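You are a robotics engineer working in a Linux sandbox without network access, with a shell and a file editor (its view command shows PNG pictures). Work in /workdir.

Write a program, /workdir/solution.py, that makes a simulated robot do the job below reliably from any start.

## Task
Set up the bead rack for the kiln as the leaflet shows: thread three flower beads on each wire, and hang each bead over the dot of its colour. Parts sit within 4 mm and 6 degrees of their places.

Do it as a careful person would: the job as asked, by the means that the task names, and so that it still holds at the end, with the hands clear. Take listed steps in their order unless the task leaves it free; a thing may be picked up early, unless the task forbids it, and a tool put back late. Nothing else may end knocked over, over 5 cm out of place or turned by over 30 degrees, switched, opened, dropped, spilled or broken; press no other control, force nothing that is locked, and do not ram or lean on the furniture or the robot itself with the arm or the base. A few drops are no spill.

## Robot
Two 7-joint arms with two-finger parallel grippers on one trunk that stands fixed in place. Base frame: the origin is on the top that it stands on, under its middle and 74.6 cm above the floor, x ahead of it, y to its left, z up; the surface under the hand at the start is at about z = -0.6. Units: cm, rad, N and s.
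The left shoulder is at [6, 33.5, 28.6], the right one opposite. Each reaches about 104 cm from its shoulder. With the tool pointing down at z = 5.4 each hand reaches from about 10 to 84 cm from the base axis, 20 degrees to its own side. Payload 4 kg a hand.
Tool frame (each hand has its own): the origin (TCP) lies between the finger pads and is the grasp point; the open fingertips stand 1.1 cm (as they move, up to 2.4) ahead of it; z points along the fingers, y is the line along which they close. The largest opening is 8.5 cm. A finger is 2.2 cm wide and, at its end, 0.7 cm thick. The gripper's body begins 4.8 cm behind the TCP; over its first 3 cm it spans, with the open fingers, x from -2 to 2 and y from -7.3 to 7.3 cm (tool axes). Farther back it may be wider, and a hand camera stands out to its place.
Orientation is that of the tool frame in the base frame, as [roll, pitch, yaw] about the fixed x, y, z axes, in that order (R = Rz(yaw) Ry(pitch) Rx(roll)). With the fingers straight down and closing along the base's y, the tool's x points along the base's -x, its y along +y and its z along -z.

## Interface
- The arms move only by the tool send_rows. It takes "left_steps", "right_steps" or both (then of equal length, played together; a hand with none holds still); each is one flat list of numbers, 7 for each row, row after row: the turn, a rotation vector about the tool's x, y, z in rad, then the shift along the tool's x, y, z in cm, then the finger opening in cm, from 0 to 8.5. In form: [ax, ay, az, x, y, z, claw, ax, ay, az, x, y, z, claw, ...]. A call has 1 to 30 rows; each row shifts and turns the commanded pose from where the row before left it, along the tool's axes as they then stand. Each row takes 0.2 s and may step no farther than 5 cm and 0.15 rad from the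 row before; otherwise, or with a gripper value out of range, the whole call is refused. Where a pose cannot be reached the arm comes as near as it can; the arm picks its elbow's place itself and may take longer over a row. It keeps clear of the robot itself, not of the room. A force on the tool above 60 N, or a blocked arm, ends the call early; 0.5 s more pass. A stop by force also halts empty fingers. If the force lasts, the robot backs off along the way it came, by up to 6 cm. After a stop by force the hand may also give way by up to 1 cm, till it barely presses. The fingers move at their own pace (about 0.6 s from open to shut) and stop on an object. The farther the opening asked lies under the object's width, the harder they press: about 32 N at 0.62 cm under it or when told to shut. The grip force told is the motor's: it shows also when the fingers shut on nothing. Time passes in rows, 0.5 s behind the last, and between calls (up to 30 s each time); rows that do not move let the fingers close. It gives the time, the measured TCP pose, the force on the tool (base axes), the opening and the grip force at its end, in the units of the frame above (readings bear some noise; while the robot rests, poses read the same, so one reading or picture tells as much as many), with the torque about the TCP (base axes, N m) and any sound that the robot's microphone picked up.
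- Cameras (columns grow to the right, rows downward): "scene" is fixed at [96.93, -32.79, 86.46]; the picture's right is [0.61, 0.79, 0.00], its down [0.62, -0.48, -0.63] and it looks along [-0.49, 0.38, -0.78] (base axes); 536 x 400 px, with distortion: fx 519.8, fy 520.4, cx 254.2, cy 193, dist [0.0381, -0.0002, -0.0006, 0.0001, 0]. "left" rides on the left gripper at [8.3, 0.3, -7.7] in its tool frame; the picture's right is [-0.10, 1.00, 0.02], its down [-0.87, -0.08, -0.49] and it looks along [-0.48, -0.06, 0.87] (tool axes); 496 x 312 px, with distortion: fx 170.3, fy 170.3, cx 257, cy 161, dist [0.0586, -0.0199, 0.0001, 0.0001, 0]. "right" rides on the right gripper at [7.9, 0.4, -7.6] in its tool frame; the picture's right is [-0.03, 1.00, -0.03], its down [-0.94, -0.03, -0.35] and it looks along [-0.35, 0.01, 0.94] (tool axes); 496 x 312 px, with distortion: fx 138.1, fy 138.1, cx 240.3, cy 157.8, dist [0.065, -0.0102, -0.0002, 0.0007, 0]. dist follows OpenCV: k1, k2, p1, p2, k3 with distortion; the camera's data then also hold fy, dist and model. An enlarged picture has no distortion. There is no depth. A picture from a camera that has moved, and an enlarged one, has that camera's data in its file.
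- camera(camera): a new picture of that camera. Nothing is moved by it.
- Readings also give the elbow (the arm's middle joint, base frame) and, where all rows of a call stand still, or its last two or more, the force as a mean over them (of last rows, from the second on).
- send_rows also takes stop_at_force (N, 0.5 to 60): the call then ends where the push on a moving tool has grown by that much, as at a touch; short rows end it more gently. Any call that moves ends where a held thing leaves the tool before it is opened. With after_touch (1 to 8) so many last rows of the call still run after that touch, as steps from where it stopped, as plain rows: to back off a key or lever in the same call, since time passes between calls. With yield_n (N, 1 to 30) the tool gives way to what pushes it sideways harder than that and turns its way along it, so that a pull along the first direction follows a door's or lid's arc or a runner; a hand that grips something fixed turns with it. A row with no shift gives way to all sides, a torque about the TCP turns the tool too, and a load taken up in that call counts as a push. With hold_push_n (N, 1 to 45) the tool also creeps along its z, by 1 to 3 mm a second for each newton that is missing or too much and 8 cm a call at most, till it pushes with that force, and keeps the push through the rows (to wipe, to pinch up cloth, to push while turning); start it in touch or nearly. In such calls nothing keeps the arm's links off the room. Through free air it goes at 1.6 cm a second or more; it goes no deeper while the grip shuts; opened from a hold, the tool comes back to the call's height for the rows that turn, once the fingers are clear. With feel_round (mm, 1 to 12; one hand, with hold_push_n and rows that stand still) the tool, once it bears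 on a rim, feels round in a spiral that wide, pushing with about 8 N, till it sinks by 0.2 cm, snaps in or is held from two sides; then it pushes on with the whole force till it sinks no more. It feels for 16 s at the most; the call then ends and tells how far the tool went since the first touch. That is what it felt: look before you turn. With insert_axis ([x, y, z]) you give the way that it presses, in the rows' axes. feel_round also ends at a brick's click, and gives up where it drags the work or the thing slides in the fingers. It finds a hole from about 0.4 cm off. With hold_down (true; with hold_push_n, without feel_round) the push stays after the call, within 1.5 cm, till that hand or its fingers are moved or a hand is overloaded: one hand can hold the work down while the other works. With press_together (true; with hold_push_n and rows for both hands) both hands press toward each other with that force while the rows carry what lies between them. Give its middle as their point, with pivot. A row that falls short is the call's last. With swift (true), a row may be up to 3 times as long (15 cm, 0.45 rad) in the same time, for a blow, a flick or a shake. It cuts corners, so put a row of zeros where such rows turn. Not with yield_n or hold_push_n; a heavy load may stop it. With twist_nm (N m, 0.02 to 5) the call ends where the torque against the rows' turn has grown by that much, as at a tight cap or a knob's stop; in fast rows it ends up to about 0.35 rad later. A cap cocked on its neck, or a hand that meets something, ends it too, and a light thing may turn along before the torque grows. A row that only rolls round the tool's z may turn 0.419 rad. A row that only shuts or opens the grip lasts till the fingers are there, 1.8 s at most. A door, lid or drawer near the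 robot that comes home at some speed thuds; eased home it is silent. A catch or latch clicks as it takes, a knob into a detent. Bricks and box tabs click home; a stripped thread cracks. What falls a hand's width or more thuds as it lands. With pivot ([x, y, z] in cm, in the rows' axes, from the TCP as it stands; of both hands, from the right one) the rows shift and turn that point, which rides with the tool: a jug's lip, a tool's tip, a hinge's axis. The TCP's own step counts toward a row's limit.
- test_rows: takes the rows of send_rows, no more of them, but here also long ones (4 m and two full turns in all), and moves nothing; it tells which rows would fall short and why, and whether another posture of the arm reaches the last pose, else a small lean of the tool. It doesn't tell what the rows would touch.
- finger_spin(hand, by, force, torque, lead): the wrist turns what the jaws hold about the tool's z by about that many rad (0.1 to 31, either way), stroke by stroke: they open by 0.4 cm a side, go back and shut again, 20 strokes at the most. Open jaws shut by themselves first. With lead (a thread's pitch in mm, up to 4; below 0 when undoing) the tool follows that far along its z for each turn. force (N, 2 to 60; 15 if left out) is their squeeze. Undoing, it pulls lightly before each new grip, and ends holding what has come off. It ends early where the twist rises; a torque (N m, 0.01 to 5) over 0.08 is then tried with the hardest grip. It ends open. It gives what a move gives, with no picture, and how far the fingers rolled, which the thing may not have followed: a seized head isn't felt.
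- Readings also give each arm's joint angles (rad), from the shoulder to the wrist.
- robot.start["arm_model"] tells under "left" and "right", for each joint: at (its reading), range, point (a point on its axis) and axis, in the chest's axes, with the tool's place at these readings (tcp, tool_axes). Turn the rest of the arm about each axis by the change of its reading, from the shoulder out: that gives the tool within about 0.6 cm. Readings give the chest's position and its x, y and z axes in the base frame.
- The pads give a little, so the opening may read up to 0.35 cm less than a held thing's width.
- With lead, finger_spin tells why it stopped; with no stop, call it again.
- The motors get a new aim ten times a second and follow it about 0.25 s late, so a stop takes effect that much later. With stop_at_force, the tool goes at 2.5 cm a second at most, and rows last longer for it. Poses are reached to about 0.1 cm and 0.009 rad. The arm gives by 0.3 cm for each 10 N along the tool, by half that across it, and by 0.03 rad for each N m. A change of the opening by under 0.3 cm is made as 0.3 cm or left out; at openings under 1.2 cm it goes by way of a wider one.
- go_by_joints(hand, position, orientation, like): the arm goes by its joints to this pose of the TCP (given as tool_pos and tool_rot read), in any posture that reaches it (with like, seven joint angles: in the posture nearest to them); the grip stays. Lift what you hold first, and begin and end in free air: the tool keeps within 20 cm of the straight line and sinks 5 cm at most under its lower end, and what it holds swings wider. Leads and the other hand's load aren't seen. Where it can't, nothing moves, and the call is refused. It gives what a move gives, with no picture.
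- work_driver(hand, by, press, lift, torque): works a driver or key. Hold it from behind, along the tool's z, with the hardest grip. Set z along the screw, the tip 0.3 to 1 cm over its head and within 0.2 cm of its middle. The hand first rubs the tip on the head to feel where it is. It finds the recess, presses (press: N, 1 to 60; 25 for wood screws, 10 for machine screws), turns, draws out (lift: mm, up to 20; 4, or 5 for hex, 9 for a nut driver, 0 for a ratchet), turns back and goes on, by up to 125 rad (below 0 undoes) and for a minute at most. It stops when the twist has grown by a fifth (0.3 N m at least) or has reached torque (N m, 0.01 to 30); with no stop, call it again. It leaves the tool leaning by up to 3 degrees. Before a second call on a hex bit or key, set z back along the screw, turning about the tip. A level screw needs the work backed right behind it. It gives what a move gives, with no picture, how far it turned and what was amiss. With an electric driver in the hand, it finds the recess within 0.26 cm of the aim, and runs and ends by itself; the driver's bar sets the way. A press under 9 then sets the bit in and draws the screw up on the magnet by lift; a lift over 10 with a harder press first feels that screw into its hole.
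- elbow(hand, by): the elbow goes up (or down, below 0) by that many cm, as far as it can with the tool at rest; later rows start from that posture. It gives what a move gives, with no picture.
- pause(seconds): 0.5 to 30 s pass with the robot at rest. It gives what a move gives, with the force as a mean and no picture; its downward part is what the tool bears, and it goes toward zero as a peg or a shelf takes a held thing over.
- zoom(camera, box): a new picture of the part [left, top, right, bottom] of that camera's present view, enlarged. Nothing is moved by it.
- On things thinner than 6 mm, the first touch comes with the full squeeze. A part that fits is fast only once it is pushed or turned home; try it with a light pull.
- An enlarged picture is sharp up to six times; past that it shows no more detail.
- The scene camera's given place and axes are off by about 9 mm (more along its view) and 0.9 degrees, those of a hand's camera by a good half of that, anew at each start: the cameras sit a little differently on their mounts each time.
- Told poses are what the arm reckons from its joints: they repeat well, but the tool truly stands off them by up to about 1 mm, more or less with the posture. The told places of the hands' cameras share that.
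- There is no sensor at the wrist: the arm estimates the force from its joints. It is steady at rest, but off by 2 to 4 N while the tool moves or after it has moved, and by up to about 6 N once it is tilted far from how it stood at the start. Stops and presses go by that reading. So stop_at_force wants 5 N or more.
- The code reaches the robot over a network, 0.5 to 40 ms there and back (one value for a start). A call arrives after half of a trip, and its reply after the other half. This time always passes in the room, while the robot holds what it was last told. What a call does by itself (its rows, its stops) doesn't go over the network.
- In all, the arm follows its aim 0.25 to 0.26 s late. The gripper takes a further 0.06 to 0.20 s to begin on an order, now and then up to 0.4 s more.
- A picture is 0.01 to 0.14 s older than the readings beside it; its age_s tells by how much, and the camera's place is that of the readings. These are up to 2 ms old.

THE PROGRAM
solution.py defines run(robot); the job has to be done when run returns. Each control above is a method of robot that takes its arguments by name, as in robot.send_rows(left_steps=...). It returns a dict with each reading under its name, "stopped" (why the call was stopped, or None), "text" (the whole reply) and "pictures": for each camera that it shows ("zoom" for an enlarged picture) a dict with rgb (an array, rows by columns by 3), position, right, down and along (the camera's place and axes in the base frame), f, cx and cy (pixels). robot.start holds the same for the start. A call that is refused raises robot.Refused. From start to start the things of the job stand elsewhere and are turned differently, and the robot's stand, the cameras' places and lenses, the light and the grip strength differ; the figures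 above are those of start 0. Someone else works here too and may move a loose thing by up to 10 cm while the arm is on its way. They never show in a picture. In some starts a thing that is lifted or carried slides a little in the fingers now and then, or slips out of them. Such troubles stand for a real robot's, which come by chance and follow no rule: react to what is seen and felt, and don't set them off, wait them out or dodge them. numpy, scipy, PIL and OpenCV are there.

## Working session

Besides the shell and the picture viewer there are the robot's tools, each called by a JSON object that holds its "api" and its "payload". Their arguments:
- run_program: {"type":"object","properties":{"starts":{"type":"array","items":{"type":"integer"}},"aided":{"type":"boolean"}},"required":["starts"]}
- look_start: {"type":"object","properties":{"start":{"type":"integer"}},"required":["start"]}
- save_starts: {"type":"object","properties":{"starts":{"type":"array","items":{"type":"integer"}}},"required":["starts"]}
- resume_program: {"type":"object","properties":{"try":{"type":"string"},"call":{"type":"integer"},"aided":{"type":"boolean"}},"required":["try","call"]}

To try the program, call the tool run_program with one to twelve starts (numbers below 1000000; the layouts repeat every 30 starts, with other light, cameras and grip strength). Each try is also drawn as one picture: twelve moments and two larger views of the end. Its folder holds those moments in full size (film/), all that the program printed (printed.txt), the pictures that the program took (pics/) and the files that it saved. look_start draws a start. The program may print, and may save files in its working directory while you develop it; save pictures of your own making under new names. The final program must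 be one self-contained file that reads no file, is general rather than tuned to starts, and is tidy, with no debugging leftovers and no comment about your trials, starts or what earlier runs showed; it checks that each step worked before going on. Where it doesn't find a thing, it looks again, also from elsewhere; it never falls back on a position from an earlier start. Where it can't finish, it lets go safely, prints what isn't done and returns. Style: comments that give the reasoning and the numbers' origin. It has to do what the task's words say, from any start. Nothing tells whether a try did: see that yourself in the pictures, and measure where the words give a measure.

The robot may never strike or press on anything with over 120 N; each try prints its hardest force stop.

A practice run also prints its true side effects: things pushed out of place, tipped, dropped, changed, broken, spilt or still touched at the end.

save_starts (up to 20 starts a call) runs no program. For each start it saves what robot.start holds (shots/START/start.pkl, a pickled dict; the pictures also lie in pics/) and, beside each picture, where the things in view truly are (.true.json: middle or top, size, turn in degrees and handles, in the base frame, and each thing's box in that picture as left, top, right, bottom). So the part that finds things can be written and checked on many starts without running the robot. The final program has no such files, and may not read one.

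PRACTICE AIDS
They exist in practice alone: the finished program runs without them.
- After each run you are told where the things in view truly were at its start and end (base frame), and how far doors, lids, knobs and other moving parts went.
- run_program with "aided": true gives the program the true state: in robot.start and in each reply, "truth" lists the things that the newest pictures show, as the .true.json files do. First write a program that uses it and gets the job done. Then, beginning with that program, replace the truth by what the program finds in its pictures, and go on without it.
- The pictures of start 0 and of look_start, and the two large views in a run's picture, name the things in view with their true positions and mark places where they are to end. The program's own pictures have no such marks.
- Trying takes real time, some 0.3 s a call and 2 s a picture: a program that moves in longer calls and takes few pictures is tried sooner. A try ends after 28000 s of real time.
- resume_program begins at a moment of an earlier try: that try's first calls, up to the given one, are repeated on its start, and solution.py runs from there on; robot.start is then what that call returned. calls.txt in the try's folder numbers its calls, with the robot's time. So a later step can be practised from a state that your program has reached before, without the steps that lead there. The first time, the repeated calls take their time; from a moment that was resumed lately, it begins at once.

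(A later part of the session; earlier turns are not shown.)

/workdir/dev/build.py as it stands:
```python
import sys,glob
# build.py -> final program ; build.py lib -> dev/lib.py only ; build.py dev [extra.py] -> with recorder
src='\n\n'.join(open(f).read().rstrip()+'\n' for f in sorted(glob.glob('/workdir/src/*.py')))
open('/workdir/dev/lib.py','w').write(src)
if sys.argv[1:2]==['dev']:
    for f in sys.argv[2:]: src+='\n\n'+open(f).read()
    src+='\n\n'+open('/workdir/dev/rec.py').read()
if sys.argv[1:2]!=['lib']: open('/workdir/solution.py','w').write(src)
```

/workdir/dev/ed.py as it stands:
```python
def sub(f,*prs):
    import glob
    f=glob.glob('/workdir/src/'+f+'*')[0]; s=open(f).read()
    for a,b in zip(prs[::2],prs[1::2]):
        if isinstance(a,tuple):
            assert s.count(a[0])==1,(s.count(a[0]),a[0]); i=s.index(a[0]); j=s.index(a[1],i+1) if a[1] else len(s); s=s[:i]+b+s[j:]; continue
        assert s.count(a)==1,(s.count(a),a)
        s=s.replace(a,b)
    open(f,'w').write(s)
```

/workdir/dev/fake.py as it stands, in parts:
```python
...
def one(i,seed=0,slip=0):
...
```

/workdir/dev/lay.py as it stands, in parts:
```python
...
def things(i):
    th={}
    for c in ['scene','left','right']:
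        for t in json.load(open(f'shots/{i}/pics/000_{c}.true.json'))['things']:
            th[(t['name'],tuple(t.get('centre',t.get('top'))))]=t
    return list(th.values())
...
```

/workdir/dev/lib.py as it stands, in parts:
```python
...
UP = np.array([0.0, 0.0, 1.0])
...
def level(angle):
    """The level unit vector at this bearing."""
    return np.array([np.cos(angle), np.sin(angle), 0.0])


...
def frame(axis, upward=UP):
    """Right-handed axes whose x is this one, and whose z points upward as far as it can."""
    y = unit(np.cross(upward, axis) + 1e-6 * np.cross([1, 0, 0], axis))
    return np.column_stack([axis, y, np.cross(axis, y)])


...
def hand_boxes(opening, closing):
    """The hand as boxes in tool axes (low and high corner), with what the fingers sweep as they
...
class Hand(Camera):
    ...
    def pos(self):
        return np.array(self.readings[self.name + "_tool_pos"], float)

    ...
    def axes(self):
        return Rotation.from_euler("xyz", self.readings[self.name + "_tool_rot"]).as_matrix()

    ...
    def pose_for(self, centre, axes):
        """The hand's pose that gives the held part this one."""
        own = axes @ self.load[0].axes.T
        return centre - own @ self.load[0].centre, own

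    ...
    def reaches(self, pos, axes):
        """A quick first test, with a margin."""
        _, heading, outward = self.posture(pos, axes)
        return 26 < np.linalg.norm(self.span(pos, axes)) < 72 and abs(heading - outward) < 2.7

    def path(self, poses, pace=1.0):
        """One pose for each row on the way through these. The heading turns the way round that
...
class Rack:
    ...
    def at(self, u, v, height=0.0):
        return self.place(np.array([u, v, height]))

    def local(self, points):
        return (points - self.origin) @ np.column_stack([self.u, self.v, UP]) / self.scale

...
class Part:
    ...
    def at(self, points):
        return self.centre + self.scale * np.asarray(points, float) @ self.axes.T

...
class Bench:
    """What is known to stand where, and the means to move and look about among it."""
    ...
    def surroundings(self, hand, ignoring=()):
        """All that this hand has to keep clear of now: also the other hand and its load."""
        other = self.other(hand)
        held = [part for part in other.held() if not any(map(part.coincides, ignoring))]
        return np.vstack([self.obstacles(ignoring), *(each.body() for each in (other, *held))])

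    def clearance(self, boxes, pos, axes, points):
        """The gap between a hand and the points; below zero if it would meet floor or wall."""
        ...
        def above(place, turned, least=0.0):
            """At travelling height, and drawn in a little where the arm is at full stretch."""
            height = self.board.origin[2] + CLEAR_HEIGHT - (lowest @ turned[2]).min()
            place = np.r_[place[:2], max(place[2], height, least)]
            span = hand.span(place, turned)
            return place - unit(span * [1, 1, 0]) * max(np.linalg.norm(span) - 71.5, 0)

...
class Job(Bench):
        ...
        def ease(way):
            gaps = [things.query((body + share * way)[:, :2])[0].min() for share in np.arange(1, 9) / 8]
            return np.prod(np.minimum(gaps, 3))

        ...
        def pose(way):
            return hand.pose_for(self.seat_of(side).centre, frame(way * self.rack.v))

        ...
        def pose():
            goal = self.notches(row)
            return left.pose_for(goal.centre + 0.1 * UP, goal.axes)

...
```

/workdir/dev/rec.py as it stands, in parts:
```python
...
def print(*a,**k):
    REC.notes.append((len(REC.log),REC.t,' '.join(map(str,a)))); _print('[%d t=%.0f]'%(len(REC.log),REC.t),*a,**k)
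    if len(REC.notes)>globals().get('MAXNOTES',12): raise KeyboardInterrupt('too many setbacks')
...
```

```bash
cd /workdir && cat > dev/t.py <<'E'
import sys; sys.path.insert(0,'dev')
import fake; from fake import *
og=Bench.go
def go(s,hand,options,hover=0.0,boxes=None,ignoring=(),*a,**k):
    try: return og(s,hand,options,hover,boxes,ignoring,*a,**k)
    except NoWay:
        pts=s.surroundings(hand,ignoring); B=hand_boxes(hand.asked,hand.asked); _,pos,axes=min(options,key=lambda o:o[0])
        for p,a in hand.path([(np.r_[hand.pos[:2],14],hand.axes),(np.r_[pos[:2],14],axes)]):
            l=((pts-p)@a)[:,None]; g=np.linalg.norm(np.maximum(np.maximum(B[:,0]-l,l-B[:,1]),0),axis=2); i,j=np.unravel_index(g.argmin(),g.shape); print(p,'%.1f'%s.clearance(B,p,a,pts),j,pts[i],s.board.local(pts[i]))
        raise KeyboardInterrupt
Bench.go=go
print(one(5,1,.02))
E
ONCE=wire python3 dev/t.py
```

```text
[28.7  29.1   6.55] 2.0 7 [36.92 37.88 37.5 ] [37.61 25.45 39.45]
[28.7  29.1  10.28] 2.0 7 [36.92 37.88 38.97] [37.61 25.45 41.01]
[28.7 29.1 14. ] 2.0 7 [36.92 37.88 43.38] [37.61 25.45 45.69]
[31.32 25.74 14.  ] 0.0 7 [36.92 33.68 43.38] [34.41 22.35 45.69]
[33.95 22.38 14.  ] 1.8 7 [36.92 33.68 43.38] [34.41 22.35 45.69]
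[36.57 19.01 14.  ] 2.0 7 [36.92 33.68 43.38] [34.41 22.35 45.69]
[39.19 15.65 14.  ] 2.0 7 [42.02 32.68 39.1 ] [29.89 25.51 41.15]
[41.82 12.29 14.  ] 2.0 1 [43.35  6.19  7.88] [8.7  7.   8.04]
[44.44  8.93 14.  ] 2.0 0 [43.35  6.19  7.88] [8.7  7.   8.04]
[47.06  5.57 14.  ] 2.0 3 [44.27  5.24  7.88] [7.3  7.   8.04]
[49.69  2.2  14.  ] 2.0 4 [44.27  5.24  7.88] [7.3  7.   8.04]
[52.31 -1.16 14.  ] 2.0 0 [53.83 -4.67  8.03] [-7.3  7.   8.2]
[54.94 -4.52 14.  ] 2.0 3 [53.83 -4.67  8.03] [-7.3  7.   8.2]
[57.56 -7.88 14.  ] 2.0 3 [54.75 -5.62  8.03] [-8.7  7.   8.2]
[ 60.18 -11.25  14.  ] 2.0 4 [54.75 -5.62  8.03] [-8.7  7.   8.2]
5 t=285 cpu=7 near=2.9 slip left hand.@offer_wire>go>go {'slip wire': 1}
```

```bash
cd /workdir && python3 - <<'E'
import sys; sys.path.insert(0,'dev')
from ed import sub
sub('40',('        high = max(rise[2], fall[2]) + 3','            crossing ='),'''        high = max(rise[2], fall[2]) + 3
        ways = [[(rise, start_axes), (fall, axes)],
                [(above(start, start_axes, high), start_axes), (above(pos, axes, high), axes)]]
        for v in (6, -3):
            via = self.board.at(np.clip(self.board.local((start + pos) / 2)[0], -15, 15), v, 22)
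            ways.append([(rise, start_axes), (via, start_axes), (via, axes), (fall, axes)])
        for across in ways:
            poses = [*across, (pos, axes)]
            needed = 0.5 * min(self.clearance(boxes, *pose, points) for pose in across)
''','''It tries the direct way, a higher one, and one by way of the board's front."""''','''It tries the direct way, a higher one, and two that turn over the board's middle."""''')
E
python3 dev/build.py lib; ONCE=wire python3 dev/fake.py -s 1 -p 0.02 -n 5 5; for s in 2 3; do python3 dev/fake.py -s $s 2 3 5 6 7 15 16 | grep -v "OK $"; done; ONCE=plate python3 dev/fake.py -s 4 -p 0.04 -n 5 | cut -c1-250 | grep -v "go | OK {'slip plate': 1}$"
```

```text
5 t=590 cpu=11 near=2.8 slip left hand.@offer_wire>go | OK {'slip wire': 1}
0 t=583 cpu=15 near=1.3 slip right hand.@lower_plate>go | a plate had to be drawn into the open.@take_plate>drag | OK {'slip plate': 1}
1 t=519 cpu=11 near=3.0 OK 
2 t=634 cpu=13 near=1.7 slip right hand.@lower_plate>settle | OK {'slip plate': 1}
5 t=605 cpu=11 near=1.4 slip right hand.@lower_plate>go | a plate had to be drawn into the open.@take_plate>drag | OK {'slip plate': 1}
6 t=576 cpu=10 near=2.8 OK 
9 t=488 cpu=9 near=4.5 OK 
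13 t=551 cpu=12 near=1.5 slip right hand.@lower_plate>feel | OK {'slip plate': 1}
14 t=126 cpu=3 near=3.5 slip right hand.@lower_plate>go | a plate had to be drawn into the open.@take_plate>drag {'slip plate': 1}
15 t=598 cpu=13 near=4.3 OK 
16 t=596 cpu=12 near=2.0 OK 
17 t=548 cpu=11 near=4.3 OK 
18 t=601 cpu=15 near=2.4 slip right hand.@lower_plate>feel | OK {'slip plate': 1}
19 t=605 cpu=14 near=1.3 slip right hand.@lower_plate>feel | OK {'slip plate': 1}
20 t=541 cpu=11 near=1.7 slip right hand.@lower_plate>go | a plate had to be drawn into the open.@take_plate>drag | OK {'slip plate': 1}
21 t=498 cpu=10 near=4.3 OK 
22 t=508 cpu=10 near=0.0 OK 
23 t=518 cpu=11 near=1.0 OK 
24 t=517 cpu=10 near=2.5 OK 
26 t=508 cpu=10 near=3.5 OK 
28 t=573 cpu=16 near=1.4 slip right hand.@lower_plate>settle | OK {'slip plate': 1}
29 t=538 cpu=11 near=2.0 slip right hand.@lower_plate>go | the right hand could not reach.@hand_over>move_by | OK {'slip plate': 1}
```

```bash
cd /workdir && ONCE=plate python3 dev/fake.py -v -s 4 -p 0.04 -n 5 14 | grep "drag " | cut -c1-100;  ONCE=plate python3 dev/why.py 14 take_by_edges 4 0.04 | cut -c1-200 | grep -v rehearse; ONCE=plate python3 dev/fake.py -v -s 4 -p 0.04 -n 5 29 | grep -B4 -A3 "could not" | head -9| cut -c1-140
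```

```text
64 l seat_plate>take_plate>drag 12 [45.53 13.3   5.62] o0.0 [ 0.3   0.84 -0.53  1.65  0.69  1.08  0.
81 l seat_plate>take_plate>drag 12 [47.   10.3   5.73] o0.0 [ 0.4   0.7  -0.16  1.75  0.16  0.7  -0.
95 l seat_plate>take_plate>drag 12 [45.47 14.    5.73] o0.0 [ 0.16  0.7  -0.42  1.86  0.43  0.68 -0.
110 l seat_plate>take_plate>drag 12 [47.   10.3   5.73] o0.0 [ 0.42  0.7  -0.12  1.76  0.12  0.69 -0
125 l seat_plate>take_plate>drag 12 [45.47 14.    5.73] o0.0 [ 0.19  0.69 -0.38  1.86  0.39  0.67 -0
14 t=126 cpu=3 near=3.5 slip right hand.@lower_plate>go | a plate had to be drawn into the open.@tak
persist>seat_plate>take_plate>take_by_edges>take>approach>go left [38.86 27.62 13.9 ] [-0.76  0.33 -0.72  2.34 -0.37  0.37  1.39] options 56 reach 50 clear 0 first (array([47.75, 18.43,  3.92]), array
   [47.75 18.43  3.92] z [-0.  0. -1.] hd 0.2 gap 0.0 box 4 [9.4  1.74 2.6 ] qmax [0.76 0.69 0.72 2.34 0.37 0.86 1.39] y [23.7  20.02 18.44 18.42] True True
   [47.75 18.43  4.42] z [-0.  0. -1.] hd 0.2 gap 0.0 box 3 [9.4  1.24 2.6 ] qmax [0.76 0.68 0.72 2.34 0.37 0.86 1.39] y [23.81 20.06 18.44 18.42] True True
   [43.29 17.59  3.91] z [-0.15 -0.03 -0.99] hd -3.0 gap -1.0 box 1 [ 9.4  -2.24  2.6 ] qmax [0.76 0.84 0.83 2.34 0.58 1.06 2.17] y [37.35 24.65 18.45 17.98] True True
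   [42.66 17.47  4.3 ] z [ 0.43  0.08 -0.9 ] hd 0.2 gap 0.0 box 3 [ 9.4  -3.23  2.6 ] qmax [1.3  0.66 0.84 2.37 0.38 0.37 1.39] y [10.79 13.43 15.   16.33] True True
14 t=33 cpu=1 near=9.4 slip right hand.@lower_plate>go>go {'slip plate': 1}
42 l seat_plate>hand_over>take_by_faces>take>feel 6 [56.2   6.28 13.69] o2.8 [ 0.07  0.77 -0.04  1.63 -1.    0.95  0.61] 
43 l seat_plate>hand_over>take_by_faces>take>grip 1 [56.2   6.28 13.69] o1.3 [ 0.07  0.77 -0.04  1.63 -1.    0.95  0.61] 
44 r seat_plate>hand_over>grip 1 [62.1   2.86 12.75] o7.4 [ 0.13  1.36 -0.55  0.46 -0.3   1.63 -0.12] 
45 r seat_plate>hand_over>move_by 2 [63.62  0.63 14.98] o7.4 [ 0.13  1.39 -0.55  0.29 -0.3   1.77 -0.15] out of reach
*** the right hand could not reach.@hand_over>move_by
45 r recover>move_by 2 [63.62  0.63 14.98] o7.4 [ 0.13  1.39 -0.55  0.29 -0.3   1.77 -0.15] out of reach
48 r seat_plate>lower_plate>go>park 13 [ 44.01 -39.99  31.  ] o7.4 [-0.46  0.22 -0.34  1.62  0.07  1.32  0.11] 
50 l seat_plate>lower_plate>go 9 [44.88 11.64 10.9 ] o1.3 [ 0.73  0.57  0.34  1.82 -0.26  0.8  -0.26] 
--
```

```bash
cd /workdir && python3 - <<'E'
import sys; sys.path.insert(0,'dev')
from ed import sub
sub('50','''too hemmed in for a grip 4 cm into the open''','''too hemmed in for a grip into the open''',
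('        def ease(way):','        top, options'),'''        def ease(way):
            gaps = [things.query((body + share * way)[:, :2])[0].min() for share in np.arange(1, 9) / 8]
            return np.prod(np.minimum(gaps, 0.5)) * min(gaps[-1], 4) / (20 + np.linalg.norm(way))

        way = max((length * level(self.rack.angle + heading * np.pi / 16)
                   for length, heading in product((4, 8, 13), range(32))), key=ease)
''',
'''            pose = giver.pose_for(self.board.at(u, 12, 12), frame(np.cross(toward, UP), UP - toward))
            options.append((3 * abs(askew) + 0.3 * abs(pose[0][1]), *pose))
''','''            pos, axes = giver.pose_for(self.board.at(u, 12, 12),
                                       frame(np.cross(toward, UP), UP - toward))
            if giver.reaches(pos - 7 * axes[:, 2], axes):       # it has to draw back from there
                options.append((3 * abs(askew) + 0.3 * abs(pos[1]), pos, axes))
''')
E
python3 dev/build.py lib; ONCE=plate python3 dev/fake.py -s 4 -p 0.04 -n 5 14 29 0 5 20 7 2 15| cut -c1-250; cat dev/opt.py; python3 dev/build.py dev dev/opt.py; cp -r src /tmp/src_v4
```

```text
14 t=130 cpu=3 near=3.5 slip right hand.@lower_plate>go | a plate had to be drawn into the open.@take_plate>drag {'slip plate': 1}
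29 t=536 cpu=12 near=2.0 slip right hand.@lower_plate>go | OK {'slip plate': 1}
0 t=583 cpu=17 near=1.3 slip right hand.@lower_plate>go | a plate had to be drawn into the open.@take_plate>drag | OK {'slip plate': 1}
5 t=605 cpu=13 near=1.4 slip right hand.@lower_plate>go | a plate had to be drawn into the open.@take_plate>drag | OK {'slip plate': 1}
20 t=543 cpu=11 near=2.2 slip right hand.@lower_plate>go | a plate had to be drawn into the open.@take_plate>drag | OK {'slip plate': 1}
7 t=705 cpu=18 near=1.6 slip left hand.@lower_plate>go | OK {'slip plate': 1}
2 t=634 cpu=14 near=1.7 slip right hand.@lower_plate>settle | OK {'slip plate': 1}
15 t=598 cpu=13 near=4.3 OK 
MAXNOTES=4; LIMIT=1300
```

{"api": "run_program", "payload": {"starts": [94,99,79,81,84,85,86,88,89,90,97,98], "aided": true}}

```text
start 94: the program ran to its end; ended at 729 s after 683 calls; force stops 0; side effects: none; picture: runs/021_start94/film.png
truly, at the start (base frame, cm): notched end plate middle [43.6, -14.3, 3.5], turned 72.0 degrees; notched end plate middle [45.1, -22.2, 3.5], turned -107.0 degrees; bead wire middle [41.8, 25.8, 2.1], turned -92.0 degrees; flower bead middle [36.7, -28.4, 1.1], turned 149.0 degrees; flower bead middle [35.2, 23.8, -0.1], turned -100.0 degrees; flower bead middle [47.0, -39.4, 1.1], turned -147.0 degrees; bead wire middle [45.6, 25.7, 2.1], turned -92.0 degrees; flower bead middle [63.5, 15.4, 1.1], turned -23.0 degrees; flower bead middle [49.2, -33.6, 1.1], turned -173.0 degrees; flower bead middle [63.7, 24.6, 1.1], turned -73.0 degrees; bead wire middle [49.5, 25.6, 2.1], turned -92.0 degrees; flower bead middle [60.9, -25.5, 1.1], turned -75.0 degrees; flower bead middle [61.2, 6.6, 1.1], turned 93.0 degrees; flower bead middle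 [61.8, -19.4, 1.1], turned 45.0 degrees; bead rack foot middle [48.6, -0.2, 1.6], turned 88.0 degrees; bead rack board middle [51.0, -0.3, 1.1], turned 88.0 degrees
truly, at the end (base frame, cm): notched end plate middle [48.9, 7.5, 5.1], turned 88.0 degrees; notched end plate middle [48.4, -7.9, 5.1], turned -92.0 degrees; bead wire middle [53.3, -0.5, 7.3], turned -92.0 degrees; flower bead middle [43.6, -4.6, 7.1], turned 178.0 degrees; flower bead middle [53.5, 4.0, 7.1], turned 178.0 degrees; flower bead middle [53.1, -4.9, 7.1], turned 178.0 degrees; bead wire middle [48.6, -0.3, 7.3], turned -92.0 degrees; flower bead middle [48.4, -4.7, 7.1], turned -2.0 degrees; flower bead middle [48.6, -0.3, 7.1], turned 178.0 degrees; flower bead middle [53.4, -0.4, 7.1], turned 178.0 degrees; bead wire middle [43.8, -0.2, 7.3], turned -92.0 degrees; flower bead middle [44.0, 4.3, 7.1], turned 178.0 degrees; flower bead middle [48.6, 4.2, 7.1], turned 178.0 degrees; flower bead middle [43.8, -0.2, 7.1], turned -2.0 degrees; grog cup middle [22.1, -42.3, 3.8], turned -71.0 degrees
[682 t=729] The rack is set up.
real 1470 s cpu 24 s

start 99: the program ran to its end; ended at 615 s after 635 calls; force stops 0; side effects: none; picture: runs/021_start99/film.png
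truly, at the start (base frame, cm): notched end plate middle [45.5, -11.7, 3.2], turned -102.0 degrees; notched end plate middle [44.7, -20.7, 3.2], turned -72.0 degrees; bead wire middle [37.2, 29.3, 1.8], turned -86.0 degrees; flower bead middle [61.2, -7.9, 0.8], turned 9.0 degrees; flower bead middle [49.0, 43.2, 0.8], turned 71.0 degrees; flower bead middle [62.2, 0.2, 0.8], turned 100.0 degrees; bead wire middle [41.0, 29.6, 1.8], turned -86.0 degrees; flower bead middle [59.1, 32.6, 0.8], turned -136.0 degrees; flower bead middle [47.0, -40.5, -0.3], turned -94.0 degrees; flower bead middle [49.2, 27.8, 0.8], turned -168.0 degrees; bead wire middle [44.7, 29.9, 1.8], turned -86.0 degrees; flower bead middle [62.9, -32.4, 0.8], turned 90.0 degrees; flower bead middle [59.5, -43.1, -0.3], turned 78.0 degrees; flower bead middle [47.0, -31.5, 0.8], turned -9.0 degrees; bead rack foot middle [46.4, 4.6, 1.4], turned 94.0 degrees; bead rack board middle [48.8, 4.8, 0.8], turned 94.0 degrees
truly, at the end (base frame, cm): notched end plate middle [45.9, 12.1, 4.7], turned -85.0 degrees; notched end plate middle [47.0, -2.9, 4.7], turned -86.0 degrees; bead wire middle [51.1, 4.8, 6.9], turned -86.0 degrees; flower bead middle [42.0, 0.0, 6.7], turned -176.0 degrees; flower bead middle [50.8, 9.2, 6.7], turned 4.0 degrees; flower bead middle [51.5, 0.5, 6.7], turned 4.0 degrees; bead wire middle [46.5, 4.6, 6.9], turned -86.0 degrees; flower bead middle [46.8, 0.3, 6.7], turned -176.0 degrees; flower bead middle [46.5, 4.7, 6.7], turned -176.0 degrees; flower bead middle [51.2, 4.9, 6.7], turned -176.0 degrees; bead wire middle [41.7, 4.1, 6.9], turned -86.0 degrees; flower bead middle [41.4, 8.6, 6.7], turned 4.0 degrees; flower bead middle [46.2, 8.9, 6.7], turned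 4.0 degrees; flower bead middle [41.7, 4.3, 6.7], turned 4.0 degrees; glaze jar middle [52.0, -52.7, 4.0], turned 168.0 degrees; glaze jar middle [65.9, -59.6, 4.0], turned -10.0 degrees
[199 t=177] Setback: a bead is not where it was.
[634 t=615] The rack is set up.
real 1402 s cpu 29 s

start 79: the program ran to its end; ended at 1051 s after 1164 calls; force stops 1, the hardest at 60 N; side effects: none; picture: runs/021_start79/film.png
truly, at the start (base frame, cm): notched end plate middle [43.7, -11.0, 3.5], turned -104.0 degrees; notched end plate middle [42.7, -20.4, 3.5], turned -111.0 degrees; bead wire middle [42.0, 28.5, 2.1], turned -95.0 degrees; flower bead middle [48.8, -25.8, 1.1], turned 10.0 degrees; flower bead middle [51.1, 44.4, 0.0], turned 142.0 degrees; flower bead middle [64.0, -7.3, 0.0], turned -29.0 degrees; bead wire middle [45.7, 28.2, 2.1], turned -95.0 degrees; flower bead middle [65.1, 36.9, 1.1], turned -110.0 degrees; flower bead middle [61.0, -34.1, 0.6], turned 47.0 degrees; flower bead middle [35.8, 27.0, 0.0], turned -99.0 degrees; bead wire middle [49.4, 27.8, 2.1], turned -95.0 degrees; flower bead middle [40.2, -31.9, 1.1], turned -58.0 degrees; flower bead middle [58.8, -24.6, 1.1], turned 29.0 degrees; flower bead middle [52.5, 26.8, 1.1], turned -40.0 degrees; bead rack foot middle [47.1, 2.8, 1.6], turned 85.0 degrees; bead rack board middle [49.5, 2.6, 1.1], turned 85.0 degrees
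truly, at the end (base frame, cm): notched end plate middle [47.8, 10.3, 5.0], turned -95.0 degrees; notched end plate middle [46.5, -4.6, 5.0], turned -95.0 degrees; bead wire middle [42.0, 28.5, 2.1], turned -95.0 degrees; flower bead middle [42.1, -1.1, 6.9], turned -5.0 degrees; flower bead middle [54.8, -13.7, 1.1], turned -175.0 degrees; flower bead middle [42.9, 7.6, 6.9], turned 175.0 degrees; bead wire middle [47.1, 2.9, 7.1], turned -95.0 degrees; flower bead middle [46.6, -1.5, 6.9], turned 175.0 degrees; flower bead middle [61.0, -34.1, 0.6], turned 47.0 degrees; flower bead middle [35.8, 27.0, 0.0], turned -99.0 degrees; bead wire middle [42.5, 3.3, 7.1], turned -95.0 degrees; flower bead middle [47.1, 2.8, 6.9], turned -5.0 degrees; flower bead middle [47.5, 7.1, 6.9], turned 175.0 degrees; flower bead middle [42.4, 3.3, 6.9], turned 175.0 degrees; bead rack leaflet middle [22.8, -4.7, 12.6], turned 87.0 degrees; glaze jar middle [36.6, -49.6, 4.3], turned -83.0 degrees
[349 t=296] Setback: the left hand did not get there (stopped in row 9 (left hand): the force on the tool passed its limit at 60 N (the readings are from after the stop); the commanded pose is now the measured one).
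[912 t=859] Setback: a bead is not where it was.
[925 t=872] Setback: a bead is not where it was.
[938 t=881] Setback: the fingers did not close on a bead.
[1163 t=1051] Setback: a bead is not where it was.
too many setbacks
real 1642 s cpu 52 s

start 81: the program ran to its end; ended at 654 s after 614 calls; force stops 0; side effects: none; picture: runs/021_start81/film.png
truly, at the start (base frame, cm): notched end plate middle [39.2, -16.1, 3.6], turned 94.0 degrees; notched end plate middle [41.1, -26.4, 3.6], turned -39.0 degrees; bead wire middle [33.7, 25.8, 2.2], turned 93.0 degrees; flower bead middle [32.7, -13.2, 1.1], turned 160.0 degrees; flower bead middle [51.8, 37.6, 1.1], turned 167.0 degrees; flower bead middle [39.0, -39.4, 1.1], turned -63.0 degrees; bead wire middle [37.6, 26.1, 2.2], turned -87.0 degrees; flower bead middle [48.6, 42.9, -0.1], turned 35.0 degrees; flower bead middle [59.1, -0.3, 1.1], turned -83.0 degrees; flower bead middle [33.7, -34.4, 1.1], turned -43.0 degrees; bead wire middle [41.5, 26.3, 2.2], turned -87.0 degrees; flower bead middle [60.4, -8.8, 1.1], turned -70.0 degrees; flower bead middle [56.5, -39.1, 1.1], turned -76.0 degrees; flower bead middle [45.8, -39.1, 1.1], turned 29.0 degrees; bead rack foot middle [42.9, -0.2, 1.7], turned 93.0 degrees; bead rack board middle [45.4, 0.0, 1.1], turned 93.0 degrees
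truly, at the end (base frame, cm): notched end plate middle [42.5, 7.6, 5.2], turned 93.0 degrees; notched end plate middle [43.4, -8.1, 5.2], turned -87.0 degrees; bead wire middle [47.8, 0.0, 7.5], turned 93.0 degrees; flower bead middle [38.2, -5.0, 7.3], turned -177.0 degrees; flower bead middle [43.2, -4.6, 7.3], turned -177.0 degrees; flower bead middle [48.1, -4.5, 7.3], turned -177.0 degrees; bead wire middle [42.9, -0.2, 7.5], turned -87.0 degrees; flower bead middle [47.5, 4.7, 7.3], turned 3.0 degrees; flower bead middle [37.7, 4.0, 7.3], turned -177.0 degrees; flower bead middle [47.8, 0.1, 7.3], turned 3.0 degrees; bead wire middle [38.0, -0.4, 7.5], turned -87.0 degrees; flower bead middle [42.9, -0.1, 7.3], turned -177.0 degrees; flower bead middle [42.7, 4.3, 7.3], turned -177.0 degrees; flower bead middle [38.0, -0.3, 7.3], turned 3.0 degrees; glaze jar middle [28.3, 57.7, 4.2], turned 90.0 degrees; brush pot middle [18.4, -48.5, 4.2], turned -32.0 degrees
[613 t=654] The rack is set up.
real 1430 s cpu 27 s

start 84: the program ran to its end; ended at 673 s after 635 calls; force stops 0; side effects: none; picture: runs/021_start84/film.png
truly, at the start (base frame, cm): notched end plate middle [40.4, -13.4, 4.5], turned -99.0 degrees; notched end plate middle [40.4, -21.8, 4.5], turned -130.0 degrees; bead wire middle [37.8, 29.1, 3.0], turned -94.0 degrees; flower bead middle [55.9, -13.0, 1.9], turned -162.0 degrees; flower bead middle [41.1, 27.0, 1.9], turned -84.0 degrees; flower bead middle [45.5, -31.6, 1.9], turned -102.0 degrees; bead wire middle [41.8, 28.6, 3.0], turned -94.0 degrees; flower bead middle [36.4, -38.1, 1.9], turned 103.0 degrees; flower bead middle [54.3, -28.2, 1.9], turned -88.0 degrees; flower bead middle [47.5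, 41.7, 1.9], turned -103.0 degrees; bead wire middle [45.7, 28.5, 3.0], turned -94.0 degrees; flower bead middle [59.8, 12.2, 1.9], turned -151.0 degrees; flower bead middle [51.0, -31.9, 1.9], turned 76.0 degrees; flower bead middle [58.2, 20.8, 1.9], turned 106.0 degrees; bead rack foot middle [43.9, 1.5, 2.5], turned 86.0 degrees; bead rack board middle [46.4, 1.3, 1.9], turned 86.0 degrees
truly, at the end (base frame, cm): notched end plate middle [44.5, 9.4, 6.1], turned -94.0 degrees; notched end plate middle [43.4, -6.4, 6.1], turned -94.0 degrees; bead wire middle [49.0, 1.2, 8.4], turned -94.0 degrees; flower bead middle [38.7, -2.8, 8.1], turned 177.0 degrees; flower bead middle [49.2, 5.7, 8.1], turned 176.0 degrees; flower bead middle [43.9, 1.5, 8.1], turned 176.0 degrees; bead wire middle [39.0, 1.8, 8.4], turned -93.0 degrees; flower bead middle [39.0, 1.9, 8.1], turned 177.0 degrees; flower bead middle [39.3, 6.3, 8.1], turned 176.0 degrees; flower bead middle [49.0, 1.1, 8.1], turned 176.0 degrees; bead wire middle [43.9, 1.6, 8.4], turned -94.0 degrees; flower bead middle [48.7, -3.5, 8.1], turned -4.0 degrees; flower bead middle [44.2, 6.0, 8.1], turned -4.0 degrees; flower bead middle [43.6, -3.2, 8.1], turned 176.0 degrees; glaze jar middle [31.0, 56.7, 5.0], turned -85.0 degrees; glaze jar middle [29.9, -55.8, 5.0], turned 135.0 degrees
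[210 t=195] Setback: a bead is not where it was.
[634 t=673] The rack is set up.
real 1477 s cpu 23 s

start 85: the program ran to its end; ended at 651 s after 613 calls; force stops 0; side effects: none; picture: runs/021_start85/film.png
truly, at the start (base frame, cm): notched end plate middle [43.8, -16.7, 3.6], turned 75.0 degrees; notched end plate middle [44.6, -26.6, 3.6], turned 107.0 degrees; bead wire middle [35.2, 25.0, 2.1], turned -85.0 degrees; flower bead middle [58.6, -28.4, 1.0], turned 26.0 degrees; flower bead middle [60.1, 6.8, 1.0], turned 43.0 degrees; flower bead middle [61.8, -7.4, 1.0], turned -32.0 degrees; bead wire middle [39.1, 25.3, 2.1], turned -85.0 degrees; flower bead middle [52.0, 23.2, 1.0], turned -102.0 degrees; flower bead middle [43.5, -36.0, 1.0], turned -104.0 degrees; flower bead middle [46.2, 31.9, 1.0], turned -142.0 degrees; bead wire middle [43.1, 25.6, 2.1], turned -85.0 degrees; flower bead middle [39.2, -42.6, 1.0], turned -34.0 degrees; flower bead middle [54.6, -35.0, 1.0], turned -163.0 degrees; flower bead middle [62.0, 14.1, 0.6], turned -173.0 degrees; glaze jar middle [60.4, -55.3, 4.1], turned 155.0 degrees; bead rack leaflet middle [15.3, 6.5, 12.4], turned 95.0 degrees
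truly, at the end (base frame, cm): notched end plate middle [44.6, 6.8, 5.1], turned 95.0 degrees; notched end plate middle [46.0, -9.0, 5.1], turned 95.0 degrees; bead wire middle [50.2, -0.5, 7.4], turned -85.0 degrees; flower bead middle [40.6, -5.9, 7.2], turned 5.0 degrees; flower bead middle [40.2, -1.3, 7.2], turned -175.0 degrees; flower bead middle [39.9, 3.4, 7.2], turned -175.0 degrees; bead wire middle [45.3, -0.9, 7.4], turned -85.0 degrees; flower bead middle [49.7, 4.0, 7.2], turned -175.0 degrees; flower bead middle [45.3, -0.9, 7.2], turned -175.0 degrees; flower bead middle [50.2, -0.4, 7.2], turned -175.0 degrees; bead wire middle [40.3, -1.4, 7.4], turned -85.0 degrees; flower bead middle [50.5, -5.1, 7.2], turned 5.0 degrees; flower bead middle [44.8, 3.7, 7.2], turned -175.0 degrees; flower bead middle [45.7, -5.4, 7.2], turned -175.0 degrees; grog cup middle [34.4, 57.4, 3.6], turned 99.0 degrees; glaze jar middle [60.4, -55.3, 4.1], turned 155.0 degrees
[612 t=651] The rack is set up.
real 1453 s cpu 21 s

start 86: the program ran to its end; ended at 624 s after 592 calls; force stops 0; side effects: none; picture: runs/021_start86/film.png
truly, at the start (base frame, cm): notched end plate middle [46.5, -13.1, 3.5], turned -117.0 degrees; notched end plate middle [42.1, -21.5, 3.5], turned 35.0 degrees; bead wire middle [43.2, 29.5, 2.0], turned -93.0 degrees; flower bead middle [60.3, -38.7, 0.9], turned -120.0 degrees; flower bead middle [45.3, -34.4, 0.9], turned 115.0 degrees; flower bead middle [66.0, 14.0, 0.9], turned 156.0 degrees; bead wire middle [47.2, 29.5, 2.0], turned -93.0 degrees; flower bead middle [59.0, 33.5, 0.9], turned 117.0 degrees; flower bead middle [50.7, 42.6, 0.9], turned 82.0 degrees; flower bead middle [38.9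, -30.1, 0.9], turned 110.0 degrees; bead wire middle [51.1, 29.3, 2.0], turned -93.0 degrees; flower bead middle [63.6, 7.0, 0.9], turned 23.0 degrees; flower bead middle [33.2, -23.1, -0.3], turned -138.0 degrees; flower bead middle [56.6, -19.7, 0.9], turned -26.0 degrees; bead rack foot middle [49.5, 2.8, 1.5], turned 87.0 degrees; glaze jar middle [59.7, -53.3, 4.0], turned 4.0 degrees
truly, at the end (base frame, cm): notched end plate middle [50.0, 10.6, 5.1], turned -93.0 degrees; notched end plate middle [49.0, -5.1, 5.1], turned 87.0 degrees; bead wire middle [54.5, 2.4, 7.3], turned -93.0 degrees; flower bead middle [54.5, 2.5, 7.1], turned 177.0 degrees; flower bead middle [49.2, -1.9, 7.1], turned 176.0 degrees; flower bead middle [49.5, 2.9, 7.1], turned 176.0 degrees; bead wire middle [49.5, 2.7, 7.3], turned -94.0 degrees; flower bead middle [54.8, 6.9, 7.1], turned -4.0 degrees; flower bead middle [54.2, -2.2, 7.1], turned 176.0 degrees; flower bead middle [49.7, 7.3, 7.1], turned -4.0 degrees; bead wire middle [44.7, 2.9, 7.3], turned -93.0 degrees; flower bead middle [44.9, 7.6, 7.1], turned -4.0 degrees; flower bead middle [44.4, -1.5, 7.1], turned 176.0 degrees; flower bead middle [44.6, 3.0, 7.1], turned -4.0 degrees; brush pot middle [42.0, 58.5, 4.1], turned -136.0 degrees; glaze jar middle [59.7, -53.3, 4.0], turned 4.0 degrees
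[591 t=624] The rack is set up.
real 1391 s cpu 22 s

start 88: the program ran to its end; ended at 648 s after 632 calls; force stops 0; side effects: none; picture: runs/021_start88/film.png
truly, at the start (base frame, cm): notched end plate middle [43.4, -15.6, 4.1], turned 72.0 degrees; notched end plate middle [45.0, -25.0, 4.1], turned -108.0 degrees; bead wire middle [43.2, 26.7, 2.6], turned -93.0 degrees; flower bead middle [32.9, -36.7, 0.4], turned 79.0 degrees; flower bead middle [55.9, 31.2, 1.6], turned -116.0 degrees; flower bead middle [65.6, 0.1, 1.6], turned -172.0 degrees; bead wire middle [47.0, 26.5, 2.6], turned -93.0 degrees; flower bead middle [65.6, 23.4, 1.6], turned -32.0 degrees; flower bead middle [48.0, -30.4, 1.6], turned 2.0 degrees; flower bead middle [63.7, -29.5, 1.6], turned 114.0 degrees; bead wire middle [50.8, 26.3, 2.6], turned -93.0 degrees; flower bead middle [48.9, 29.9, 1.6], turned 64.0 degrees; flower bead middle [34.5, -31.7, 0.4], turned 88.0 degrees; flower bead middle [46.6, 15.7, 1.6], turned -42.0 degrees; bead rack foot middle [49.6, 0.6, 2.2], turned 87.0 degrees; bead rack board middle [52.0, 0.5, 1.6], turned 87.0 degrees
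truly, at the end (base frame, cm): notched end plate middle [50.0, 8.2, 5.6], turned 87.0 degrees; notched end plate middle [49.3, -7.1, 5.6], turned -93.0 degrees; bead wire middle [54.3, 0.4, 7.8], turned -93.0 degrees; flower bead middle [54.4, 0.3, 7.6], turned -3.0 degrees; flower bead middle [54.6, 4.8, 7.6], turned 177.0 degrees; flower bead middle [45.1, 5.3, 7.6], turned 178.0 degrees; bead wire middle [44.9, 0.9, 7.8], turned 88.0 degrees; flower bead middle [44.9, 1.0, 7.6], turned 178.0 degrees; flower bead middle [49.8, 0.6, 7.6], turned -3.0 degrees; flower bead middle [44.7, -3.5, 7.6], turned -2.0 degrees; bead wire middle [49.7, 0.6, 7.8], turned 87.0 degrees; flower bead middle [54.1, -3.9, 7.6], turned -3.0 degrees; flower bead middle [50.0, 5.0, 7.6], turned 177.0 degrees; flower bead middle [49.5, -3.8, 7.6], turned 177.0 degrees; glaze jar middle [40.7, 58.7, 4.7], turned 103.0 degrees; grog cup middle [57.3, 59.6, 4.3], turned 135.0 degrees
[631 t=648] The rack is set up.
real 1375 s cpu 25 s

start 89: the program ran to its end; ended at 657 s after 619 calls; force stops 0; side effects: none; picture: runs/021_start89/film.png
truly, at the start (base frame, cm): notched end plate middle [45.3, -11.2, 3.3], turned -70.0 degrees; notched end plate middle [45.6, -20.2, 3.3], turned -54.0 degrees; bead wire middle [40.3, 29.4, 1.9], turned -90.0 degrees; flower bead middle [45.7, 28.6, 0.8], turned 157.0 degrees; flower bead middle [55.4, 44.4, 0.4], turned 153.0 degrees; flower bead middle [62.6, -18.2, 0.8], turned -167.0 degrees; bead wire middle [44.1, 29.5, 1.9], turned -90.0 degrees; flower bead middle [47.8, -29.6, 0.8], turned 63.0 degrees; flower bead middle [37.8, -33.7, 0.8], turned -26.0 degrees; flower bead middle [64.3, -3.4, 0.8],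 turned 49.0 degrees; bead wire middle [47.8, 29.5, 1.9], turned -90.0 degrees; flower bead middle [59.4, -36.2, 0.4], turned 119.0 degrees; flower bead middle [59.8, -14.1, 0.8], turned -175.0 degrees; flower bead middle [52.7, -32.3, 0.8], turned 82.0 degrees; bead rack foot middle [47.9, 4.1, 1.4], turned 90.0 degrees; bead rack leaflet middle [19.1, -1.7, 12.3], turned 83.0 degrees
truly, at the end (base frame, cm): notched end plate middle [48.0, 11.6, 4.8], turned -90.0 degrees; notched end plate middle [48.1, -3.4, 4.8], turned -90.0 degrees; bead wire middle [52.8, 4.0, 7.0], turned -89.0 degrees; flower bead middle [52.7, 4.2, 6.8], turned 1.0 degrees; flower bead middle [52.7, 8.5, 6.8], turned 0.0 degrees; flower bead middle [43.2, 8.2, 6.8], turned -179.0 degrees; bead wire middle [43.2, 3.9, 7.0], turned -90.0 degrees; flower bead middle [43.2, 3.9, 6.8], turned 0.0 degrees; flower bead middle [48.0, 4.1, 6.8], turned 0.0 degrees; flower bead middle [43.3, -0.4, 6.8], turned 1.0 degrees; bead wire middle [48.0, 4.0, 7.0], turned -90.0 degrees; flower bead middle [52.8, -0.2, 6.8], turned 1.0 degrees; flower bead middle [48.0, 8.4, 6.8], turned -180.0 degrees; flower bead middle [48.0, -0.3, 6.8], turned 0.0 degrees; glaze jar middle [47.3, -49.9, 4.0], turned -130.0 degrees; glaze jar middle [23.0, 41.0, 4.0], turned 141.0 degrees
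[618 t=657] The rack is set up.
real 1415 s cpu 21 s

start 90: the program ran to its end; ended at 697 s after 691 calls; force stops 0; side effects: none; picture: runs/021_start90/film.png
truly, at the start (base frame, cm): notched end plate middle [45.5, -9.1, 3.5], turned -100.0 degrees; notched end plate middle [46.0, -13.0, 3.5], turned 82.0 degrees; bead wire middle [39.3, 32.9, 2.1], turned -88.0 degrees; flower bead middle [48.8, -19.4, 1.1], turned 166.0 degrees; flower bead middle [35.4, 32.9, 1.1], turned 95.0 degrees; flower bead middle [36.5, 28.8, 1.1], turned -71.0 degrees; bead wire middle [43.0, 33.1, 2.1], turned -88.0 degrees; flower bead middle [57.7, 50.6, 0.0], turned -157.0 degrees; flower bead middle [50.6, -33.4, 0.0], turned 95.0 degrees; flower bead middle [35.7, 17.3, 1.1], turned -165.0 degrees; bead wire middle [46.7, 33.2, 2.1], turned -88.0 degrees; flower bead middle [58.0, -16.7, 1.1], turned -149.0 degrees; flower bead middle [35.3, -34.2, 0.0], turned 39.0 degrees; flower bead middle [62.8, 5.4, 1.1], turned 177.0 degrees; bead rack foot middle [47.5, 8.2, 1.7], turned 92.0 degrees; bead rack board middle [49.8, 8.3, 1.1], turned 92.0 degrees
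truly, at the end (base frame, cm): notched end plate middle [47.2, 15.6, 5.0], turned -88.0 degrees; notched end plate middle [47.7, 0.8, 5.0], turned 92.0 degrees; bead wire middle [52.1, 8.4, 7.1], turned -89.0 degrees; flower bead middle [43.0, 3.8, 6.9], turned -178.0 degrees; flower bead middle [47.5, 3.9, 6.9], turned 1.0 degrees; flower bead middle [52.2, 4.1, 6.9], turned -178.0 degrees; bead wire middle [47.5, 8.3, 7.1], turned -89.0 degrees; flower bead middle [52.1, 12.6, 6.9], turned -179.0 degrees; flower bead middle [47.4, 8.2, 6.9], turned 2.0 degrees; flower bead middle [47.4, 12.4, 6.9], turned -178.0 degrees; bead wire middle [42.8, 8.1, 7.1], turned -88.0 degrees; flower bead middle [42.7, 12.3, 6.9], turned -178.0 degrees; flower bead middle [52.1, 8.3, 6.9], turned 2.0 degrees; flower bead middle [42.8, 8.2, 6.9], turned -178.0 degrees; brush pot middle [20.8, -48.1, 4.4], turned 8.0 degrees; glaze jar middle [25.1, 59.4, 4.3], turned 88.0 degrees
[348 t=336] Setback: a bead is not where it was.
[690 t=697] The rack is set up.
real 1416 s cpu 29 s

start 97: the program ran to its end; ended at 864 s after 781 calls; force stops 0; side effects: none; picture: runs/021_start97/film.png
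truly, at the start (base frame, cm): notched end plate middle [25.0, -9.9, 3.6], turned 86.0 degrees; notched end plate middle [22.3, -15.8, 3.6], turned -93.0 degrees; bead wire middle [54.6, 23.3, 2.1], turned -136.0 degrees; flower bead middle [10.5, -15.5, 1.0], turned -2.0 degrees; flower bead middle [72.8, 5.4, 0.6], turned 17.0 degrees; flower bead middle [50.8, -16.1, 0.5], turned 74.0 degrees; bead wire middle [57.3, 20.5, 2.1], turned -136.0 degrees; flower bead middle [52.3, 30.6, -0.2], turned 58.0 degrees; flower bead middle [9.1, -19.7, 1.0], turned -19.0 degrees; flower bead middle [51.3, -9.5, 1.0], turned -12.0 degrees; bead wire middle [60.1, 17.7, 2.1], turned -136.0 degrees; flower bead middle [36.2, 10.8, 1.0], turned 130.0 degrees; flower bead middle [19.9, -29.2, 1.0], turned -175.0 degrees; flower bead middle [25.9, -31.8, 1.0], turned -118.0 degrees; bead rack foot middle [41.0, -0.6, 1.6], turned 44.0 degrees; bead rack board middle [42.7, -2.3, 1.0], turned 44.0 degrees
truly, at the end (base frame, cm): notched end plate middle [46.7, 4.9, 5.1], turned 44.0 degrees; notched end plate middle [35.5, -6.0, 5.1], turned -136.0 degrees; bead wire middle [44.5, -4.1, 7.3], turned 44.0 degrees; flower bead middle [44.3, 2.6, 7.1], turned -46.0 degrees; flower bead middle [37.6, 3.0, 7.1], turned -46.0 degrees; flower bead middle [41.0, -0.6, 7.1], turned -46.0 degrees; bead wire middle [41.1, -0.5, 7.3], turned 44.0 degrees; flower bead middle [47.7, -0.9, 7.1], turned -46.0 degrees; flower bead middle [41.2, -7.3, 7.1], turned 134.0 degrees; flower bead middle [34.3, -0.2, 7.1], turned -46.0 degrees; bead wire middle [37.5, 2.9, 7.3], turned 44.0 degrees; flower bead middle [40.9, 6.1, 7.1], turned -46.0 degrees; flower bead middle [44.4, -4.1, 7.1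], turned 134.0 degrees; flower bead middle [37.9, -3.7, 7.1], turned -46.0 degrees; grog cup middle [43.1, 55.6, 3.7], turned 136.0 degrees; bead rack leaflet middle [24.1, 25.1, 12.4], turned 37.0 degrees
[427 t=472] Setback: a bead is not where it was.
[780 t=864] The rack is set up.
real 1600 s cpu 39 s

start 98: the program ran to its end; ended at 699 s after 666 calls; force stops 0; side effects: none; picture: runs/021_start98/film.png
truly, at the start (base frame, cm): notched end plate middle [48.8, -14.8, 3.5], turned 119.0 degrees; notched end plate middle [48.6, -23.5, 3.5], turned -97.0 degrees; bead wire middle [43.1, 28.0, 2.0], turned 91.0 degrees; flower bead middle [42.5, -32.8, 0.9], turned -88.0 degrees; flower bead middle [64.5, -27.9, 0.9], turned -16.0 degrees; flower bead middle [42.4, -26.8, 0.9], turned 73.0 degrees; bead wire middle [47.0, 28.0, 2.0], turned -89.0 degrees; flower bead middle [43.0, 26.3, 0.9], turned -51.0 degrees; flower bead middle [63.4, 29.9, 0.9], turned 7.0 degrees; flower bead middle [70.9, -2.6, -0.2], turned -26.0 degrees; bead wire middle [50.9, 28.1, 2.0], turned -89.0 degrees; flower bead middle [65.1, -22.2, 0.9], turned 151.0 degrees; flower bead middle [67.1, -6.1, 0.9], turned 135.0 degrees; flower bead middle [38.1, 2.6, 0.5], turned -46.0 degrees; bead rack foot middle [51.1, 1.7, 1.5], turned 91.0 degrees; bead rack board middle [53.5, 1.8, 0.9], turned 91.0 degrees
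truly, at the end (base frame, cm): notched end plate middle [51.0, 9.4, 5.0], turned 91.0 degrees; notched end plate middle [51.3, -6.2, 5.0], turned -89.0 degrees; bead wire middle [46.3, 1.5, 7.3], turned 91.0 degrees; flower bead middle [51.0, 6.5, 7.1], turned -91.0 degrees; flower bead middle [46.3, 1.7, 7.1], turned 1.0 degrees; flower bead middle [51.1, 1.7, 7.1], turned 2.0 degrees; bead wire middle [55.9, 1.8, 7.3], turned -89.0 degrees; flower bead middle [55.9, 6.1, 7.1], turned -179.0 degrees; flower bead middle [56.0, -2.7, 7.1], turned 1.0 degrees; flower bead middle [55.9, 1.8, 7.1], turned -179.0 degrees; bead wire middle [51.1, 1.6, 7.3], turned -89.0 degrees; flower bead middle [46.2, 6.3, 7.1], turned 1.0 degrees; flower bead middle [46.4, -2.9, 7.1], turned 1.0 degrees; flower bead middle [51.1, -2.9, 7.1], turned -179.0 degrees; grog cup middle [49.3, 53.4, 3.6], turned 27.0 degrees; glaze jar middle [57.0, -58.2, 4.1], turned 4.0 degrees
[76 t=76] Setback: a part slipped out of the right hand.
[665 t=699] The rack is set up.
real 1519 s cpu 25 s
```

```bash
cd /workdir; python3 dev/show.py 79 335 365 | cut -c1-220; cat dev/margins.py | head -30
```

```text
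021_start79 rack (array([47.17,  2.88,  0.45]), np.float64(1.481), np.float64(0.929))
335 285.1 l search>inspect>look>look
      fit Bead pink [ 33.07 -10.41   0.71] -> [ 32.83 -10.4   -0.76] ax [-1.    0.07  0.02] m0.41 [329, 332, 335]
337 286.5 l search>inspect>look>go>follow n3 [ 42.54 -12.91  13.94] o8.51 F[-1. -1.  1.]
338 286.5 l search>inspect>look>look
340 287.8 l search>inspect>look>go>follow n4 [ 34.89 -16.49  13.94] o8.51 F[ 0.  0. -0.]
341 287.8 l search>inspect>look>look
      fit Bead pink [ 33.11 -17.19   0.82] -> [ 32.58 -17.35   0.26] ax [ 1.   -0.07 -0.03] m0.43 [338, 341]
343 289.5 l search>inspect>look>go>follow n5 [ 41.77 -22.91  13.99] o8.51 F[-1. -0.  0.]
344 289.5 l search>inspect>look>look
      fit Bead pink [ 32.58 -17.35   0.26] -> [ 32.49 -18.95   0.18] ax [ 1.   -0.07 -0.04] m0.46 [338, 341, 344]
346 293.2 l search>inspect>look>go>follow n13 [20.31  4.22 26.94] o8.51 F[0. 0. 0.]
347 293.2 l search>inspect>look>look
349 295.5 l search>inspect>look>go>follow n9 [10.66 -0.71 22.39] o8.51 F[-2.  1.  0.] STOP stopped in row 9 (left hand): 
  *** Setback: the left hand did not get there (stopped in row 9 (left hand): the force on the tool passed its limit at 60 N (the readings are from after the stop); the commanded pose is now the measured one).
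350 296.4 l recover>move_by>follow n2 [10.69 -0.79 27.91] o8.51 F[ 0.  0. -0.]
351 296.4 r search>sweeps>look
352 296.4 r search>sweeps>look
353 296.4 r search>sweeps>look
354 296.4 r search>sweeps>look
356 300.8 l search>inspect>look>go>follow n12 [38.26  3.14 13.9 ] o8.51 F[-1. -0.  0.]
357 300.8 l search>inspect>look>look
359 302.2 l search>inspect>look>go>follow n4 [45.16 -1.69 13.97] o8.51 F[-2.  1.  1.]
360 302.2 l search>inspect>look>look
      fit Bead pink [34.63 -1.76  0.82] -> [33.66 -2.13 -0.49] ax [-0.32  0.88  0.35] m0.37 [357, 360]
362 306.5 l search>inspect>look>go>park>follow n18 [43.89 40.06 30.99] o8.51 F[-1.  0. -0.]
364 309.6 r search>inspect>look>go>follow n13 [34.1  -1.9  13.98] o2.53 F[-1. -2. -1.]
365 309.6 r search>inspect>look>look
# margins.py RUNPREFIX : weakest matches by step, retries etc.
import sys,glob,pickle,collections,numpy as np
M=collections.defaultdict(list)
for d in sorted(sum([glob.glob('/workdir/runs/%s*/log.pkl'%p) for p in sys.argv[1:]],[])):
    P=pickle.load(open(d,'rb')); X=P['extra']; n=d.split('/')[-2]; L=P['log']
    c=collections.Counter()
    for e in L:
        s=e['stack']
        if e['call']=='send_rows' and 'feel' in s and 'thread' in s: c['thread']+=1
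        if e['call']=='send_rows' and s[-3:-1]==['slide','grip'] or s[-4:-2]==['slide','grip']: c['slide']+=.5
        if e['call']=='send_rows' and 'set_down' in s and 'release' in s and 'grip' in s: c['laid']+=1
        if e['call']=='zoom': c['pics']+=1
    F=max(np.linalg.norm(e.get(h+'_ft_force',[0])) for e in L for h in('left','right'))
    print(n,'t=%.0f'%L[-1]['t'],dict(c),'F%.0f'%F,[(i,m[9:50]) for i,t,m in X['notes'] if 'set up' not in m])
    for f in X['fits']:
        s=[x for x in f['stack'] if x not in('persist','make_row','string_row','<listcomp>')]
        if 'spot_level' in s: continue
        k=(f['b'][0],'>'.join(s[-1:]) if s[-1]!='beads_on' else s[-2]+'>beads_on')
        M[k].append((round(float(f['b'][5]),2),n.split('start')[1],f['i']))
for k,v in sorted(M.items()):
    v.sort(); print(k,len(v),'med %.2f'%v[len(v)//2][0],' '.join('%.2f@%s:%d'%x for x in v[:6]))
```

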